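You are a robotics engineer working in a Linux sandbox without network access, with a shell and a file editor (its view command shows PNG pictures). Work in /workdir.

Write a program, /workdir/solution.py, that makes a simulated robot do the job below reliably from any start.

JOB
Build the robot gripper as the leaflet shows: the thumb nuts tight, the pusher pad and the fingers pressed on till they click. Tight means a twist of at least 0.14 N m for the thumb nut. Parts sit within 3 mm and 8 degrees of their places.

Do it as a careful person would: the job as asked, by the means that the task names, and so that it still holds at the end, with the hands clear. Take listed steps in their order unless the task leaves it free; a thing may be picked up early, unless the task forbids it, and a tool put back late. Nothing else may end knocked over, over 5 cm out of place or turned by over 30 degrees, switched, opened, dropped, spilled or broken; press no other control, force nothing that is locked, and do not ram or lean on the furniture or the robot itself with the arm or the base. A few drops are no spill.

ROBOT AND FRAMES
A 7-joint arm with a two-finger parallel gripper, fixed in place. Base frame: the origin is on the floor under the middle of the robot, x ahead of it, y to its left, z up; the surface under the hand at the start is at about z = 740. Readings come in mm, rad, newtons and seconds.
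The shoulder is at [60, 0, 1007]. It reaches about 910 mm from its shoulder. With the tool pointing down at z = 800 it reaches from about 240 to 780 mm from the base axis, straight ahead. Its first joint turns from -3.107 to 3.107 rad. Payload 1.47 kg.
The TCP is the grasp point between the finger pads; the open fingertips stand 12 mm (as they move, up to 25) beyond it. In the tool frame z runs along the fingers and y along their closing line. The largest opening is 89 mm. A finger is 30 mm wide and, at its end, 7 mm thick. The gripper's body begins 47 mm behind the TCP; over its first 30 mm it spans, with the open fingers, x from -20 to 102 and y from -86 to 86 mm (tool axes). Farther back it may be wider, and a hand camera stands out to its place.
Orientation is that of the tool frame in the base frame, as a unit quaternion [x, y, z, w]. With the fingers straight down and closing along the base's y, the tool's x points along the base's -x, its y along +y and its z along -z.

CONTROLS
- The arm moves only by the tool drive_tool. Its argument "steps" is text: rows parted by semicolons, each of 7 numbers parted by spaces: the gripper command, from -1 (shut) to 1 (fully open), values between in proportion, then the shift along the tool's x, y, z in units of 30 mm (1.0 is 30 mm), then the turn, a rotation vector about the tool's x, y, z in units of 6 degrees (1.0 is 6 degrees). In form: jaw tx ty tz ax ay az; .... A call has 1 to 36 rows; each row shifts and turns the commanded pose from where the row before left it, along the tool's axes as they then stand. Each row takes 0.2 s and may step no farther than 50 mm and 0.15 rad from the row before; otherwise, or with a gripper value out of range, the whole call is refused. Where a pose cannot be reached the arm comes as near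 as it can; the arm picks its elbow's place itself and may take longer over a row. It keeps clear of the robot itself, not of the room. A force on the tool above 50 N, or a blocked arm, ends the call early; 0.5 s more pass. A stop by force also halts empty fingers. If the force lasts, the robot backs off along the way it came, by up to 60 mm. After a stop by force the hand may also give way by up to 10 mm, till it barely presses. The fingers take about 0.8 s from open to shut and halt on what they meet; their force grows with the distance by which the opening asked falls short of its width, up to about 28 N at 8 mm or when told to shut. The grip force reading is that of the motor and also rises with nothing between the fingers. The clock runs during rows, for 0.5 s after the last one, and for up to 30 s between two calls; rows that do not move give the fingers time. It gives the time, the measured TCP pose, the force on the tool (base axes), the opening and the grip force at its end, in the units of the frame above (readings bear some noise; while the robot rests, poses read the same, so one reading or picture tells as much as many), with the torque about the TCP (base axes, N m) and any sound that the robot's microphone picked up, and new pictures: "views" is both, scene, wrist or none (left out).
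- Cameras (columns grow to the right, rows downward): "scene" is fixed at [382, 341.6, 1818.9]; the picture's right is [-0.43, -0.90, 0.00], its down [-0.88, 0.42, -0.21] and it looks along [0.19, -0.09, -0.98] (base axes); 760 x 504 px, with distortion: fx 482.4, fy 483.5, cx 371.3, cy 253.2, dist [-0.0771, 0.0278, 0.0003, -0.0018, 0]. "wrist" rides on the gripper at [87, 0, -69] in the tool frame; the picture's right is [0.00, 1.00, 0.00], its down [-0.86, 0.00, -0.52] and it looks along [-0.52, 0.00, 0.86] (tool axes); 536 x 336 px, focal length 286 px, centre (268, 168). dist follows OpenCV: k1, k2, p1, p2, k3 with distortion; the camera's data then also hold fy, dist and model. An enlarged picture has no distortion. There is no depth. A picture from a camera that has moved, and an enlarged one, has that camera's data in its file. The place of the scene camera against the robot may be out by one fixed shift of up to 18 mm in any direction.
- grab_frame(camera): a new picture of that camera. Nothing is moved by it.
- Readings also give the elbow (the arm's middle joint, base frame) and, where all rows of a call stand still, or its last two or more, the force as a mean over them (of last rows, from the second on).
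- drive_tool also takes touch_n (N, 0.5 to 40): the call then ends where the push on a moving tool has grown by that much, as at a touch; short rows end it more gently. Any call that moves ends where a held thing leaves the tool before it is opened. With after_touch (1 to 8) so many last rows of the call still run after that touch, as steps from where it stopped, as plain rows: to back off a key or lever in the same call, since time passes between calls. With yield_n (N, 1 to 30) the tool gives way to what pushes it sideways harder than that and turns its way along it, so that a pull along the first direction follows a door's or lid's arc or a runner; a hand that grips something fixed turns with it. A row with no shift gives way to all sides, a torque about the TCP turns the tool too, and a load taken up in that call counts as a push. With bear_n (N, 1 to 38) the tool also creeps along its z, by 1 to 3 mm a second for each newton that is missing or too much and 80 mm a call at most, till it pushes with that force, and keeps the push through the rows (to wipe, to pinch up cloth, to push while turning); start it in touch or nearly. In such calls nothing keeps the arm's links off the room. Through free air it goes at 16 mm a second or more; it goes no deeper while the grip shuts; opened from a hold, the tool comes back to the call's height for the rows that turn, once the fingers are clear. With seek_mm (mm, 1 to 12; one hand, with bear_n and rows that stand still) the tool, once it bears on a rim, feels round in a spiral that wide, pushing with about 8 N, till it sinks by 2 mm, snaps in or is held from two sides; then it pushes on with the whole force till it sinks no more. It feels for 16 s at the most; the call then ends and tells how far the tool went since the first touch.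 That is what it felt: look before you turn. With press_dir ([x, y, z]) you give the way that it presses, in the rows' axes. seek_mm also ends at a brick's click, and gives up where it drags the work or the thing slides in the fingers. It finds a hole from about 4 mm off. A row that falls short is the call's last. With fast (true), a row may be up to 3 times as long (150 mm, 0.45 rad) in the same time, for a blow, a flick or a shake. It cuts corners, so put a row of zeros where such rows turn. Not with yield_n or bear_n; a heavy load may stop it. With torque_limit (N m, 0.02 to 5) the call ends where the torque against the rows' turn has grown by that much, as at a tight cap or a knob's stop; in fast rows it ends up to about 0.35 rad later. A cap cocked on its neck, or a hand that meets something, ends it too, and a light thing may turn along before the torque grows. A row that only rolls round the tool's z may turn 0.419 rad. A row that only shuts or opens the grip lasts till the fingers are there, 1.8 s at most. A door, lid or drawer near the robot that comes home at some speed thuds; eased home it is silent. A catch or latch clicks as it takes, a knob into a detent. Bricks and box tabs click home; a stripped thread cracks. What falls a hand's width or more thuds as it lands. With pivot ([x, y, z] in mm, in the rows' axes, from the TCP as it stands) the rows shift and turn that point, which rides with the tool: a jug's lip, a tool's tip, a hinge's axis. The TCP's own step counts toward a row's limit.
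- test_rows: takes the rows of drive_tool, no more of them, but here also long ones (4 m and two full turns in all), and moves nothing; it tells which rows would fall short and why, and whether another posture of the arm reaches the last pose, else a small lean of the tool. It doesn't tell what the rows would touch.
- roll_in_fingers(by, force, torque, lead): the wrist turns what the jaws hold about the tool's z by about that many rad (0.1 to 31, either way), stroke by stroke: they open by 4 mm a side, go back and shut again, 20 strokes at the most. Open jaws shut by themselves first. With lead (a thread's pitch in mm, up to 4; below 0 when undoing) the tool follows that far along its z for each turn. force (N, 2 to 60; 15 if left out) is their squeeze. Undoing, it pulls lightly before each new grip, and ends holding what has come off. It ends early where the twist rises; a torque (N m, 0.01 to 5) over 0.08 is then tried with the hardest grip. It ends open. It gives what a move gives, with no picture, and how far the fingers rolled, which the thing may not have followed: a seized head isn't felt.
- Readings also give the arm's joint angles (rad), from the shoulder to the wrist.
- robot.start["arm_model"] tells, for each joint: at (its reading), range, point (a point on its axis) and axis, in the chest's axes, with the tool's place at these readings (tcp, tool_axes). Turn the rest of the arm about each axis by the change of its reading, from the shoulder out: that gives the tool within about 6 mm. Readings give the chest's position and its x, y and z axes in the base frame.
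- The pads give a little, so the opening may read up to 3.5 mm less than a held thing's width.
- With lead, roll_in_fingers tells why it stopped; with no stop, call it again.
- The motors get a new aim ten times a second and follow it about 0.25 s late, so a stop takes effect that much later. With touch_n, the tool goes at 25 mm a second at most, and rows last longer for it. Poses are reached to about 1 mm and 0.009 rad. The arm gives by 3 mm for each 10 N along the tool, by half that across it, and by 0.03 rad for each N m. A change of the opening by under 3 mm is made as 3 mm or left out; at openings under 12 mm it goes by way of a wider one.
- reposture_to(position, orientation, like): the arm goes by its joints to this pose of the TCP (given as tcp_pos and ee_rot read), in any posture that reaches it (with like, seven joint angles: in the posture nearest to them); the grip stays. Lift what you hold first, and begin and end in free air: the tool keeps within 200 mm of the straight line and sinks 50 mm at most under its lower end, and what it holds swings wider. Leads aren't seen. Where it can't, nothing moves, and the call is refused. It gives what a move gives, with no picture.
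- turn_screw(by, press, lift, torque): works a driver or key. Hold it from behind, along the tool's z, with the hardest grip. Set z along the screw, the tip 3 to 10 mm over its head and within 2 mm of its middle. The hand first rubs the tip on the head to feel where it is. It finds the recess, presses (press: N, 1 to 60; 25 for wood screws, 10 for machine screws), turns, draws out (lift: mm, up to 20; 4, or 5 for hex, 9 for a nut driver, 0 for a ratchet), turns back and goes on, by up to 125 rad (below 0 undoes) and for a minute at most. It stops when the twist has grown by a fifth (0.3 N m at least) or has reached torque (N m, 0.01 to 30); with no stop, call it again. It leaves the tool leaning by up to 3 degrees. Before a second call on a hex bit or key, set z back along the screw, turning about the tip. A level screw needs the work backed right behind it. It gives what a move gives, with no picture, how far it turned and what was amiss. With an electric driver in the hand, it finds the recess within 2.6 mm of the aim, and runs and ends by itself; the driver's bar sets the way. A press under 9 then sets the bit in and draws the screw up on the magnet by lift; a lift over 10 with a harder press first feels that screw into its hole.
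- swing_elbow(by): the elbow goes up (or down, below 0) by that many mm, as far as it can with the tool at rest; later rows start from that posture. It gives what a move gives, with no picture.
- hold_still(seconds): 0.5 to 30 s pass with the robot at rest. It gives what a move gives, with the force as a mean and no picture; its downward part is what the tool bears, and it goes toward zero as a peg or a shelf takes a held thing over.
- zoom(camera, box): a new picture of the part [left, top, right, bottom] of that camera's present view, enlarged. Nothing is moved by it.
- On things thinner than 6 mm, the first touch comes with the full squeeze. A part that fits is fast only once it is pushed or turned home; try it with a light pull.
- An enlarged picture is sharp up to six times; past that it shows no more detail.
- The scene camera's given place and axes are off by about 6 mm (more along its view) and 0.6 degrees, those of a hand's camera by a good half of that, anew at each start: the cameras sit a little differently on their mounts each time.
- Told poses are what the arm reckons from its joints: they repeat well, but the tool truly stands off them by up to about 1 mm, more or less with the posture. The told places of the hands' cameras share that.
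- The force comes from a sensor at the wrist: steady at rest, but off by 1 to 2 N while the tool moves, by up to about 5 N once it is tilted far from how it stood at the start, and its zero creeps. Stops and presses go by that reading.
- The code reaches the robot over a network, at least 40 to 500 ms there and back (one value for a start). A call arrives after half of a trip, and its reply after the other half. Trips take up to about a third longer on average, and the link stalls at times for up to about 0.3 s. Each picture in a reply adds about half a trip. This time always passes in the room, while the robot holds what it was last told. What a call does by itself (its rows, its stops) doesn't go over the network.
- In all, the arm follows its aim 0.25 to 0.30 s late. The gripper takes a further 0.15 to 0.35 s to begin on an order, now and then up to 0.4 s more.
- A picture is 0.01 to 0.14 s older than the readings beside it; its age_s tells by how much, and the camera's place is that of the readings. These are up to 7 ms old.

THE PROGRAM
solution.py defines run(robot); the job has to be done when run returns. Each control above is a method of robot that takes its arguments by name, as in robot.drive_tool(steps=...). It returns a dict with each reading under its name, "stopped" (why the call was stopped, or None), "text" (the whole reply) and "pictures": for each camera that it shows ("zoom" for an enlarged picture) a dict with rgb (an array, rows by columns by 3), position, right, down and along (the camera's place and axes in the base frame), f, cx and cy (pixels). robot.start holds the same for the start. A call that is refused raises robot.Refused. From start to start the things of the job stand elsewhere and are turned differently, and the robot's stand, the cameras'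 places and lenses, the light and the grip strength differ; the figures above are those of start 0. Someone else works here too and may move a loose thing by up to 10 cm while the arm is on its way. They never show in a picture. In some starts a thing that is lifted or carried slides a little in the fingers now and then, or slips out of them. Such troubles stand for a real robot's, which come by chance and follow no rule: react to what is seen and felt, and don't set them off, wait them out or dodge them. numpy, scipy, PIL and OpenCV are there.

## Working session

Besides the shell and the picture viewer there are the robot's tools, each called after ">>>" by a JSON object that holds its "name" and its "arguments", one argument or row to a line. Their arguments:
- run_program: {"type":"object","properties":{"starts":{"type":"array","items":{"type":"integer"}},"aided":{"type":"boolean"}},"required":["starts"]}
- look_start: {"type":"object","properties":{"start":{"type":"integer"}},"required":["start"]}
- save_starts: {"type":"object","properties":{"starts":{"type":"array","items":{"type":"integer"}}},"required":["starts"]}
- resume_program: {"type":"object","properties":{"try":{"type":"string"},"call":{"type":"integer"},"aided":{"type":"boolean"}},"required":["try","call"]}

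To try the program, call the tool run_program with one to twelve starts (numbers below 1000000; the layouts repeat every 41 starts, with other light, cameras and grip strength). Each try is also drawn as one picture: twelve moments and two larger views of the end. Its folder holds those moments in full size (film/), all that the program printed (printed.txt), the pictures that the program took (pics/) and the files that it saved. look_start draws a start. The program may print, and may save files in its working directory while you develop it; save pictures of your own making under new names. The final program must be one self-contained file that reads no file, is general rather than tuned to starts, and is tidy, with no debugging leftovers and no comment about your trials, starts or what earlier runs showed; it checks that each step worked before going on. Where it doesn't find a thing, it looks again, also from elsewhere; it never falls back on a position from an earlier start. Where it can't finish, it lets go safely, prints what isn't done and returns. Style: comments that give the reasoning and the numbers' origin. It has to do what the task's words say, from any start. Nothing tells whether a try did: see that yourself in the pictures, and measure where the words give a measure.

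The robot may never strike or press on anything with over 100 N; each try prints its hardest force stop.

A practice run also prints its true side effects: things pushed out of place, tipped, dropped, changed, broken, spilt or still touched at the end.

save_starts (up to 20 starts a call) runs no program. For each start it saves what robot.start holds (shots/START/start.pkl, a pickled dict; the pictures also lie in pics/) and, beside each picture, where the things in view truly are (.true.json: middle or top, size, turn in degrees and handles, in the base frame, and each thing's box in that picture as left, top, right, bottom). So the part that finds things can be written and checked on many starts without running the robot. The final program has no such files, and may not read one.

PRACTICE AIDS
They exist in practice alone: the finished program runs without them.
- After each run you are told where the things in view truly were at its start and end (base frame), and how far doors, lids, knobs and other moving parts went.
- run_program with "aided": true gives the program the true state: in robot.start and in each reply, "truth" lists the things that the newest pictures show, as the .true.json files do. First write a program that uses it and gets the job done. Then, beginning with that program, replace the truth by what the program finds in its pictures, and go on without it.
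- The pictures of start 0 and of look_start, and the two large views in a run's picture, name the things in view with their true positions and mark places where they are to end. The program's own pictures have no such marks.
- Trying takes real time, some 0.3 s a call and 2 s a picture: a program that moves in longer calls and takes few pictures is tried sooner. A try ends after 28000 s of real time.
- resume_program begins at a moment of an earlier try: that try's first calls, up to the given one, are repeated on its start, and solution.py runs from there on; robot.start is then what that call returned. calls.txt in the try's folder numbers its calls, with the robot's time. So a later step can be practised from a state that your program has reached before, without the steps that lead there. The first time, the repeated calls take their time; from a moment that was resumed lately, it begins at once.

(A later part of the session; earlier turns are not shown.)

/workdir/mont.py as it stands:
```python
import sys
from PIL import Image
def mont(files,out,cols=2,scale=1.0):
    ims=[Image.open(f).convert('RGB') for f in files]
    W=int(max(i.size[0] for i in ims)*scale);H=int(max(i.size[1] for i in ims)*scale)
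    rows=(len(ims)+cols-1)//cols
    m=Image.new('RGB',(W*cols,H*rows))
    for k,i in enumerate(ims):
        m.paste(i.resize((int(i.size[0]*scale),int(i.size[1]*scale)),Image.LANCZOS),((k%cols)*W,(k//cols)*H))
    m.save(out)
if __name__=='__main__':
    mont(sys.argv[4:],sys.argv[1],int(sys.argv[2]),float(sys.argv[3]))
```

```bash
cd /workdir && cat runs/014_start0/trace.txt | cut -c1-520; python3 mont.py /tmp/m.png 4 0.75 runs/014_start0/v0*.jpg
```

```text
=== pusher pad
  #137 drive 5  t=318 p=[ 630.8   51.2 1000.4] F=[0.  0.1 0.1] w=60.5  
  #138 drive 11  t=321 p=[ 573.4  350.  1064.9] F=[ 0.3 -0.2 -0.3] w=88.7  
  v001 pusher pad sup=0.45 at=[623.43 382.91 761.55] yaw=-0.0 d=[0.14 0.15 0.38 0.   0.   0.  ] px/mm=4.3
  #140 drive 11  t=325 p=[ 695.2   68.9 1063.9] F=[-0.1 -0.1 -0.1] w=88.7  
  v002 pusher pad sup=0.18 at=[752.15  79.21 761.21] yaw=-0.0 d=[-0.98  2.85 -0.02  0.    0.    0.  ] px/mm=4.3
  #142 drive 7  t=328 p=[ 557.8  155.2 1064.2] F=[ 0.  -0.1 -0.1] w=88.7  
  v003 pusher pad sup=0.16 at=[609.16 167.47 761.23] yaw=-0.0 d=[-4.27 -4.68 -0.01  0.    0.    0.  ] px/mm=4.3
  #144 drive 5  t=331 p=[ 498.8   83.2 1064.9] F=[-0.2 -0.2 -0.3] w=88.7  
  v004 pusher pad sup=0.21 at=[555.93  93.7  741.24] yaw=-0.0 d=[0.52 0.34 0.03 0.   0.   0.  ] px/mm=4.1
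  #146 drive 12  t=335 p=[ 651.1 -203.5 1064.4] F=[-0.2 -0.4 -0.1] w=88.7  
  v005 pusher pad sup=0.15 at=[ 705.97 -225.8   741.22] yaw=-0.0 d=[-0.45 -3.82 -0.01  0.    0.    0.  ] px/mm=4.1
  #148 drive 5  t=337 p=[ 655.8 -120.7 1064.9] F=[ 0.  -0.2 -0.1] w=88.7  
  v006 pusher pad sup=0.00 at=[ 705.3  -130.68  741.24] yaw=-0.0 d=[-8.  2.  0.  0.  0.  0.] px/mm=4.1
  #150 repos   t=339 p=[ 417.3  130.3 1064.9] F=[ 0.3 -0.2 -0.2] w=88.7  
  #151 drive 7  t=342 p=[ 335.3  248.2 1065.4] F=[-0.1 -0.5 -0.4] w=88.7  
  #153 drive 9  t=345 p=[ 430.6   38.8 1064.9] F=[-0.1  0.  -0.5] w=88.7  
  #155 drive 9  t=348 p=[ 382.3 -185.6 1065. ] F=[-0.4  0.  -0.2] w=88.7  
  #157 drive 7  t=351 p=[ 499.8 -274.1 1064.8] F=[-0.3 -0.4 -0.1] w=88.7  
  #159 drive 9  t=354 p=[ 573.2  -63.  1065. ] F=[-0.2 -0.2  0. ] w=88.7  
  #161 drive 9  t=357 p=[ 550.1  168.4 1064.8] F=[ 0.1 -0.3 -0.3] w=88.7  
  #163 drive 9  t=360 p=[ 425.5  366.  1065.5] F=[-0.1 -0.3 -0.3] w=88.7  
  #165 drive 7  t=363 p=[ 548.4  439.2 1065.2] F=[ 0.  -0.1  0. ] w=88.7  
  #167 drive 10  t=366 p=[ 680.9  213.3 1064.9] F=[-0.1 -0.1 -0.4] w=88.7  
  #169 drive 10  t=369 p=[ 714.3  -45.2 1064.7] F=[ 0.   0.  -0.3] w=88.7  
  #171 drive 10  t=373 p=[ 645.  -298.2 1066.3] F=[-0.1  0.1  0. ] w=88.7  
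  #173 drive 21  t=379 p=[ 575.3  350.  1063.2] F=[ 0.4 -0.3 -0.3] w=88.7  
  v007 pusher pad sup=0.79 at=[623.55 382.75 761.56] yaw=-0.0 d=[ 0.17 -0.    0.33  0.    0.    0.  ] px/mm=4.3
  #175 drive 10  t=383 p=[623.4 382.3 859.7] F=[0.  0.2 0.1] w=49.9  
  v008 pusher pad sup=0.79 at=[623.73 382.91 761.36] yaw=-0.0 d=[ 0.19  0.16 -0.2   0.    0.    0.  ] px/mm=6.0
  #177 drive 3  t=385 p=[623.9 383.2 859.8] F=[0.2 0.  0.4] w=49.9  
  #178 drive 10 {'touch_n': 6} t=389 p=[624.2 382.8 790.3] F=[-0.1  0.   0.1] w=49.9  
  #179 drive 1  t=391 p=[624.2 382.8 790.5] F=[-0.1  0.   0.2] w=26.0  
  #180 drive 4  t=392 p=[623.6 383.3 819.5] F=[-0.1  0.   0.1] w=26.0  
  #181 drive 15  t=396 p=[655.7  86.5 893.6] F=[ 0.2  0.1 -0.3] w=26.0  
  v009 pusher pad sup=0.87 at=[655.38  86.65 863.76] yaw=53.9 d=[ 0.22 -0.18 -0.79  0.04  0.05 -0.  ] px/mm=8.3
  v010 body sup=0.62 at=[654.8   87.35 741.16] yaw=53.6 d=[ 0.29  0.23  0.01  0.    0.   -0.05] px/mm=2.2
  v011 piston sup=0.78 at=[654.83  86.87 766.83] yaw=53.6 d=[ 0.32 -0.11  0.22  0.    0.    0.  ] px/mm=3.4
  #185 drive 5  t=400 p=[654.4  87.  873.2] F=[ 0.1 -0.1 -0.1] w=26.0  
  #186 drive 9 {'touch_n': 5} t=402 p=[655.6  87.1 861.2] F=[0.3 0.  0.9] w=26.0 stopped in row 9: the force on the tool changed by as much as was asked; the commanded pose now lies on the row's line, as far along as the tool got 
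   height 2.4326343034871343
  #187 drive 13 {'touch_n': 12} t=406 p=[655.8  87.5 861.2] F=[ 0.1 -0.4  1.2] w=26.0 stopped in row 11: the force on the tool changed by as much as was asked; the commanded pose now lies on the row's line, as far along as the tool got 
   height 2.4326343034871343  28.0 | joint angles: [0.133, 0.541, 0.014, 1.614, -0.007, 0.981, -0.778] | elbow: [254.0, 27.1, 1231.1] | joints allow a turn about the tool's z of: [4.363, -2.793] | chest position: [0.2, 0.1, 1007.1] | chest axes: [[1.0, 0.0, 0.0], [0.0, 1.0, 0.0], [0.0, 0.0, 1.0]] | stopped in row 11: the force on the tool changed by as much as was asked; the commanded pose now lies on the row's line, as far along as the tool got []
  #188 drive 13 {'touch_n': 20} t=409 p=[656.5  87.6 859.3] F=[-4.6 -0.3 14.1] w=26.0  ['heard: snap']
   height 0.5326343034870433 4, 0.449, 0.006, 0.001] | ft_force: [-4.6, -0.3, 14.1] | ft_torque: [-0.01, 0.17, 0.02] | gripper_width: 26.0 | finger_force: 27.9 | joint angles: [0.131, 0.545, 0.016, 1.616, -0.007, 0.97, -0.78] | elbow: [254.9, 27.0, 1230.9] | joints allow a turn about the tool's z of: [4.363, -2.793] | chest position: [-0.2, 0.1, 1007.1] | chest axes: [[1.0, 0.0, 0.0004], [0.0, 1.0, 0.0001], [-0.0004, -0.0001, 1.0]] | heard: snap []
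  #189 drive 13 {'touch_n': 30} t=413 p=[657.6  88.7 850.5] F=[-4.  -0.3 18.5] w=26.0  
   height -8.267365696512911 | ee_rot: [0.894, 0.449, 0.007, 0.0] | ft_force: [-4.0, -0.3, 18.5] | ft_torque: [0.06, 0.15, 0.05] | gripper_width: 26.0 | finger_force: 27.4 | joint angles: [0.133, 0.559, 0.017, 1.62, -0.009, 0.951, -0.778] | elbow: [258.0, 27.1, 1227.9] | joints allow a turn about the tool's z of: [4.363, -2.793] | chest position: [-0.3, -0.0, 1007.1] | chest axes: [[1.0, 0.0, 0.0005], [0.0, 1.0, 0.0001], [-0.0005, -0.0001, 1.0]] []
  #190 drive 1  t=414 p=[657.8  88.4 850.2] F=[0.1 0.2 0.2] w=37.5  
  #191 drive 5  t=416 p=[654.9  86.8 862.4] F=[ 0.3 -0.3  0. ] w=37.5  
  #192 drive 4  t=418 p=[655.1  87.6 914.1] F=[ 0.1 -0.2  0.1] w=59.5  
  v012 pusher pad sup=0.71 at=[655.16  87.19 830.73] yaw=53.6 d=[ 0.45 -0.07  1.9   0.    0.    0.  ] px/mm=8.0
placed pusher pad [ 0.45 -0.07  1.9   0.    0.   -0.  ] in body [ 0.08 -0.38 89.57]
=== finger
  #194 drive 24  t=432 p=[ 547.9 -210.9  858.3] F=[ 0.1 -0.1 -0.1] w=39.7  
  v013 finger sup=0.87 at=[ 547.92 -210.7   760.76] yaw=-94.9 d=[-0.12  0.06 -0.44  0.    0.    0.01] px/mm=4.3
  v014 finger sup=0.52 at=[ 547.97 -210.94  761.36] yaw=84.9 d=[-0.11 -0.12  0.16  0.    0.   -0.22] px/mm=4.3
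  #196 drive 3  t=434 p=[ 548.  -210.8  858.6] F=[ 0.2 -0.1 -0.1] w=39.7  
  #197 drive 10 {'touch_n': 6} t=438 p=[ 548.  -210.5  789.3] F=[0.2 0.  0.1] w=39.7  
  #198 drive 1  t=440 p=[ 548.  -210.4  789.4] F=[-0.1 -0.1  0.3] w=16.1  
  #199 drive 4  t=442 p=[ 548.1 -210.4  819.1] F=[ 0.1  0.  -0.4] w=16.1  
  #200 drive 26  t=448 p=[678.7 120.6 900.7] F=[ 0.  -0.1 -0.2] w=16.1  
  v015 finger sup=0.78 at=[678.63 121.04 872.  ] yaw=53.3 d=[ 0.18  0.43  0.1  -0.27 -0.94  0.02] px/mm=4.9
  v016 body sup=0.55 at=[654.99  87.61 741.34] yaw=53.5 d=[ 0.32  0.    0.18  0.    0.   -0.14] px/mm=2.5
  v017 jaw sup=0.85 at=[676.5  116.43 789.52] yaw=53.5 d=[-0.43 -0.1   0.14  0.    0.    0.47] px/mm=4.5
  #204 drive 6  t=452 p=[679.8 120.5 859.5] F=[ 0.2  0.  -0.1] w=16.1  
  #205 drive 8 {'touch_n': 5} t=454 p=[680.  120.1 848.9] F=[-0.1  0.1  0.7] w=16.1 stopped in row 8: the force on the tool changed by as much as was asked; the commanded pose now lies on the row's line, as far along as the tool got 
   height 0.8388033053333857
  #206 drive 13 {'touch_n': 12} t=457 p=[680.2 120.1 848.8] F=[-0.3  0.   1.4] w=16.1 stopped in row 11: the force on the tool changed by as much as was asked; the commanded pose now lies on the row's line, as far along as the tool got 
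   height 0.7388033053333629  27.4 | joint angles: [0.164, 0.688, 0.037, 1.405, -0.028, 1.077, -0.723] | elbow: [283.0, 39.0, 1200.0] | joints allow a turn about the tool's z of: [4.189, -2.618] | chest position: [0.2, 0.1, 1007.1] | chest axes: [[1.0, 0.0, 0.0], [0.0, 1.0, 0.0], [0.0, 0.0, 1.0]] | stopped in row 11: the force on the tool changed by as much as was asked; the commanded pose now lies on the row's line, as far along as the tool got []
  #207 drive 13 {'touch_n': 20} t=461 p=[680.3 120.1 848.4] F=[-8.6 -2.2 17.4] w=16.1  
   height 0.33880330533338565 e_rot: [0.894, 0.449, -0.01, -0.002] | ft_force: [-8.6, -2.2, 17.4] | ft_torque: [-0.02, 0.2, 0.06] | gripper_width: 16.1 | finger_force: 27.3 | joint angles: [0.164, 0.684, 0.037, 1.41, -0.028, 1.066, -0.723] | elbow: [282.9, 39.0, 1200.8] | joints allow a turn about the tool's z of: [4.189, -2.618] | chest position: [-0.3, -0.0, 1007.1] | chest axes: [[1.0, 0.0, 0.0006], [0.0, 1.0, 0.0001], [-0.0006, -0.0001, 1.0]] []
  #208 drive 13 {'touch_n': 30} t=464 p=[681.4 121.6 840.1] F=[-8.  -0.3 20.5] w=16.1  ['heard: snap']
   height -7.961196694666569 448, -0.008, -0.001] | ft_force: [-8.0, -0.3, 20.5] | ft_torque: [-0.07, 0.18, 0.03] | gripper_width: 16.1 | finger_force: 27.4 | joint angles: [0.166, 0.698, 0.038, 1.415, -0.031, 1.045, -0.719] | elbow: [285.0, 40.0, 1198.0] | joints allow a turn about the tool's z of: [4.189, -2.618] | chest position: [-0.7, -0.1, 1007.0] | chest axes: [[1.0, 0.0, 0.0007], [0.0, 1.0, 0.0001], [-0.0007, -0.0001, 1.0]] | heard: snap []
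  #209 drive 1  t=466 p=[681.8 121.6 839.3] F=[-0.2  0.1  0.2] w=27.6  
  #210 drive 5  t=468 p=[679.2 119.6 849.7] F=[-0.1  0.1  0.1] w=27.6  
  #211 drive 4  t=470 p=[679.7 120.1 903. ] F=[-0.1  0.1  0. ] w=59.5  
  v018 finger sup=0.78 at=[679.83 121.03 820.56] yaw=53.4 d=[ 0.68  0.06  1.04  0.    0.   -0.15] px/mm=5.2
placed finger [ 0.68  0.06  1.04  0.    0.   -0.15] in body [41.64 -0.09 79.22]
=== sleeve
  #213 drive 16  t=476 p=[ 627.9 -217.6  867. ] F=[-0.1  0.2  0.1] w=41.5  
  v019 sleeve sup=0.95 at=[ 627.56 -217.61  761.11] yaw=-0.0 d=[ 0.22  0.23 -0.03  0.    0.    0.  ] px/mm=6.5
  #215 drive 3  t=478 p=[ 627.9 -217.7  867.1] F=[-0.2  0.1  0. ] w=41.5  
  #216 drive 11 {'touch_n': 6} t=482 p=[ 627.7 -218.   796.7] F=[0.2 0.  0.1] w=41.5  
  #217 drive 1  t=483 p=[ 627.9 -217.6  796.8] F=[ 0.1 -0.1  0.2] w=17.1  
  #218 drive 5  t=485 p=[ 627.4 -217.9  827.2] F=[0. 0. 0.] w=17.1  
  #219 drive 16  t=489 p=[676.3 116.4 917.6] F=[0.1 0.3 0. ] w=17.1  
  v020 sleeve sup=0.80 at=[676.41 115.99 881.03] yaw=53.2 d=[ 0.09  0.01 -0.75 -0.59 -1.62 -0.  ] px/mm=8.9
  v021 body sup=0.57 at=[655.27  87.67 741.65] yaw=53.4 d=[ 0.21 -0.19  0.31  0.    0.   -0.06] px/mm=2.4
  v022 finger sup=0.83 at=[680.13 120.96 820.85] yaw=53.3 d=[-0.08 -0.04 -0.02  0.    0.    0.04] px/mm=5.3
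  #223 drive 5  t=493 p=[677.4 115.6 897.6] F=[ 0.1  0.1 -0.1] w=17.1  
  #224 drive 14 {'touch_n': 5} t=495 p=[677.7 115.7 890.2] F=[-0.5  0.3  0.6] w=16.7 stopped in row 7: the force on the tool changed by as much as was asked; the commanded pose now lies on the row's line, as far along as the tool got 
   height 16.83868702373411
  #225 drive 13 {'touch_n': 12} t=499 p=[678.3 116.5 888. ] F=[-0.8 -0.3  0. ] w=16.7 stopped in row 13: the force on the tool changed by as much as was asked; the commanded pose now lies on the row's line, as far along as the tool got 
   height 14.638687023734064 8.4 | joint angles: [0.169, 0.635, 0.031, 1.374, -0.037, 1.157, -0.717] | elbow: [273.1, 38.1, 1212.0] | joints allow a turn about the tool's z of: [4.189, -2.618] | chest position: [-0.0, -0.1, 1007.1] | chest axes: [[1.0, 0.0, 0.0], [0.0, 1.0, 0.0], [0.0, 0.0, 1.0]] | stopped in row 13: the force on the tool changed by as much as was asked; the commanded pose now lies on the row's line, as far along as the tool got []
  #226 drive 13 {'touch_n': 20} t=502 p=[677.8 115.8 882. ] F=[-4.  -0.9  8.3] w=16.7  
   height 8.638687023734064  ee_rot: [0.894, 0.447, -0.013, 0.004] | ft_force: [-4.0, -0.9, 8.3] | ft_torque: [0.0, 0.1, 0.02] | gripper_width: 16.7 | finger_force: 28.7 | joint angles: [0.168, 0.637, 0.031, 1.389, -0.037, 1.138, -0.719] | elbow: [272.9, 38.0, 1211.1] | joints allow a turn about the tool's z of: [4.189, -2.618] | chest position: [-0.3, -0.2, 1007.1] | chest axes: [[1.0, 0.0, 0.0003], [0.0, 1.0, 0.0001], [-0.0003, -0.0001, 1.0]] []
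  #227 drive 13 {'touch_n': 30} t=506 p=[677.  115.2 868.7] F=[-3.1 -0.5  6.8] w=16.4  
   height -4.66131297626589 7] | ee_rot: [0.894, 0.448, -0.013, 0.004] | ft_force: [-3.1, -0.5, 6.8] | ft_torque: [-0.02, 0.07, 0.03] | gripper_width: 16.4 | finger_force: 27.9 | joint angles: [0.168, 0.648, 0.031, 1.412, -0.038, 1.107, -0.719] | elbow: [275.0, 38.1, 1209.0] | joints allow a turn about the tool's z of: [4.189, -2.618] | chest position: [-0.2, -0.1, 1007.1] | chest axes: [[1.0, 0.0, 0.0002], [0.0, 1.0, 0.0], [-0.0002, 0.0, 1.0]] []
  #228 drive 1  t=508 p=[676.7 115.3 868.6] F=[-0.2  0.   0.4] w=30.1  
  #229 drive 5  t=509 p=[677.3 115.6 890. ] F=[ 0.   0.3 -0.2] w=30.1  
  #230 drive 4  t=511 p=[676.6 116.2 927.6] F=[0.2 0.1 0. ] w=60.1  
  v023 sleeve sup=0.97 at=[676.04 115.02 836.1 ] yaw=53.3 d=[-0.21 -0.27 -0.85  0.    0.   -0.  ] px/mm=9.0
placed sleeve [-0.21 -0.27 -0.85  0.    0.   -0.  ] in body [34.34 -0.39 94.45]
```

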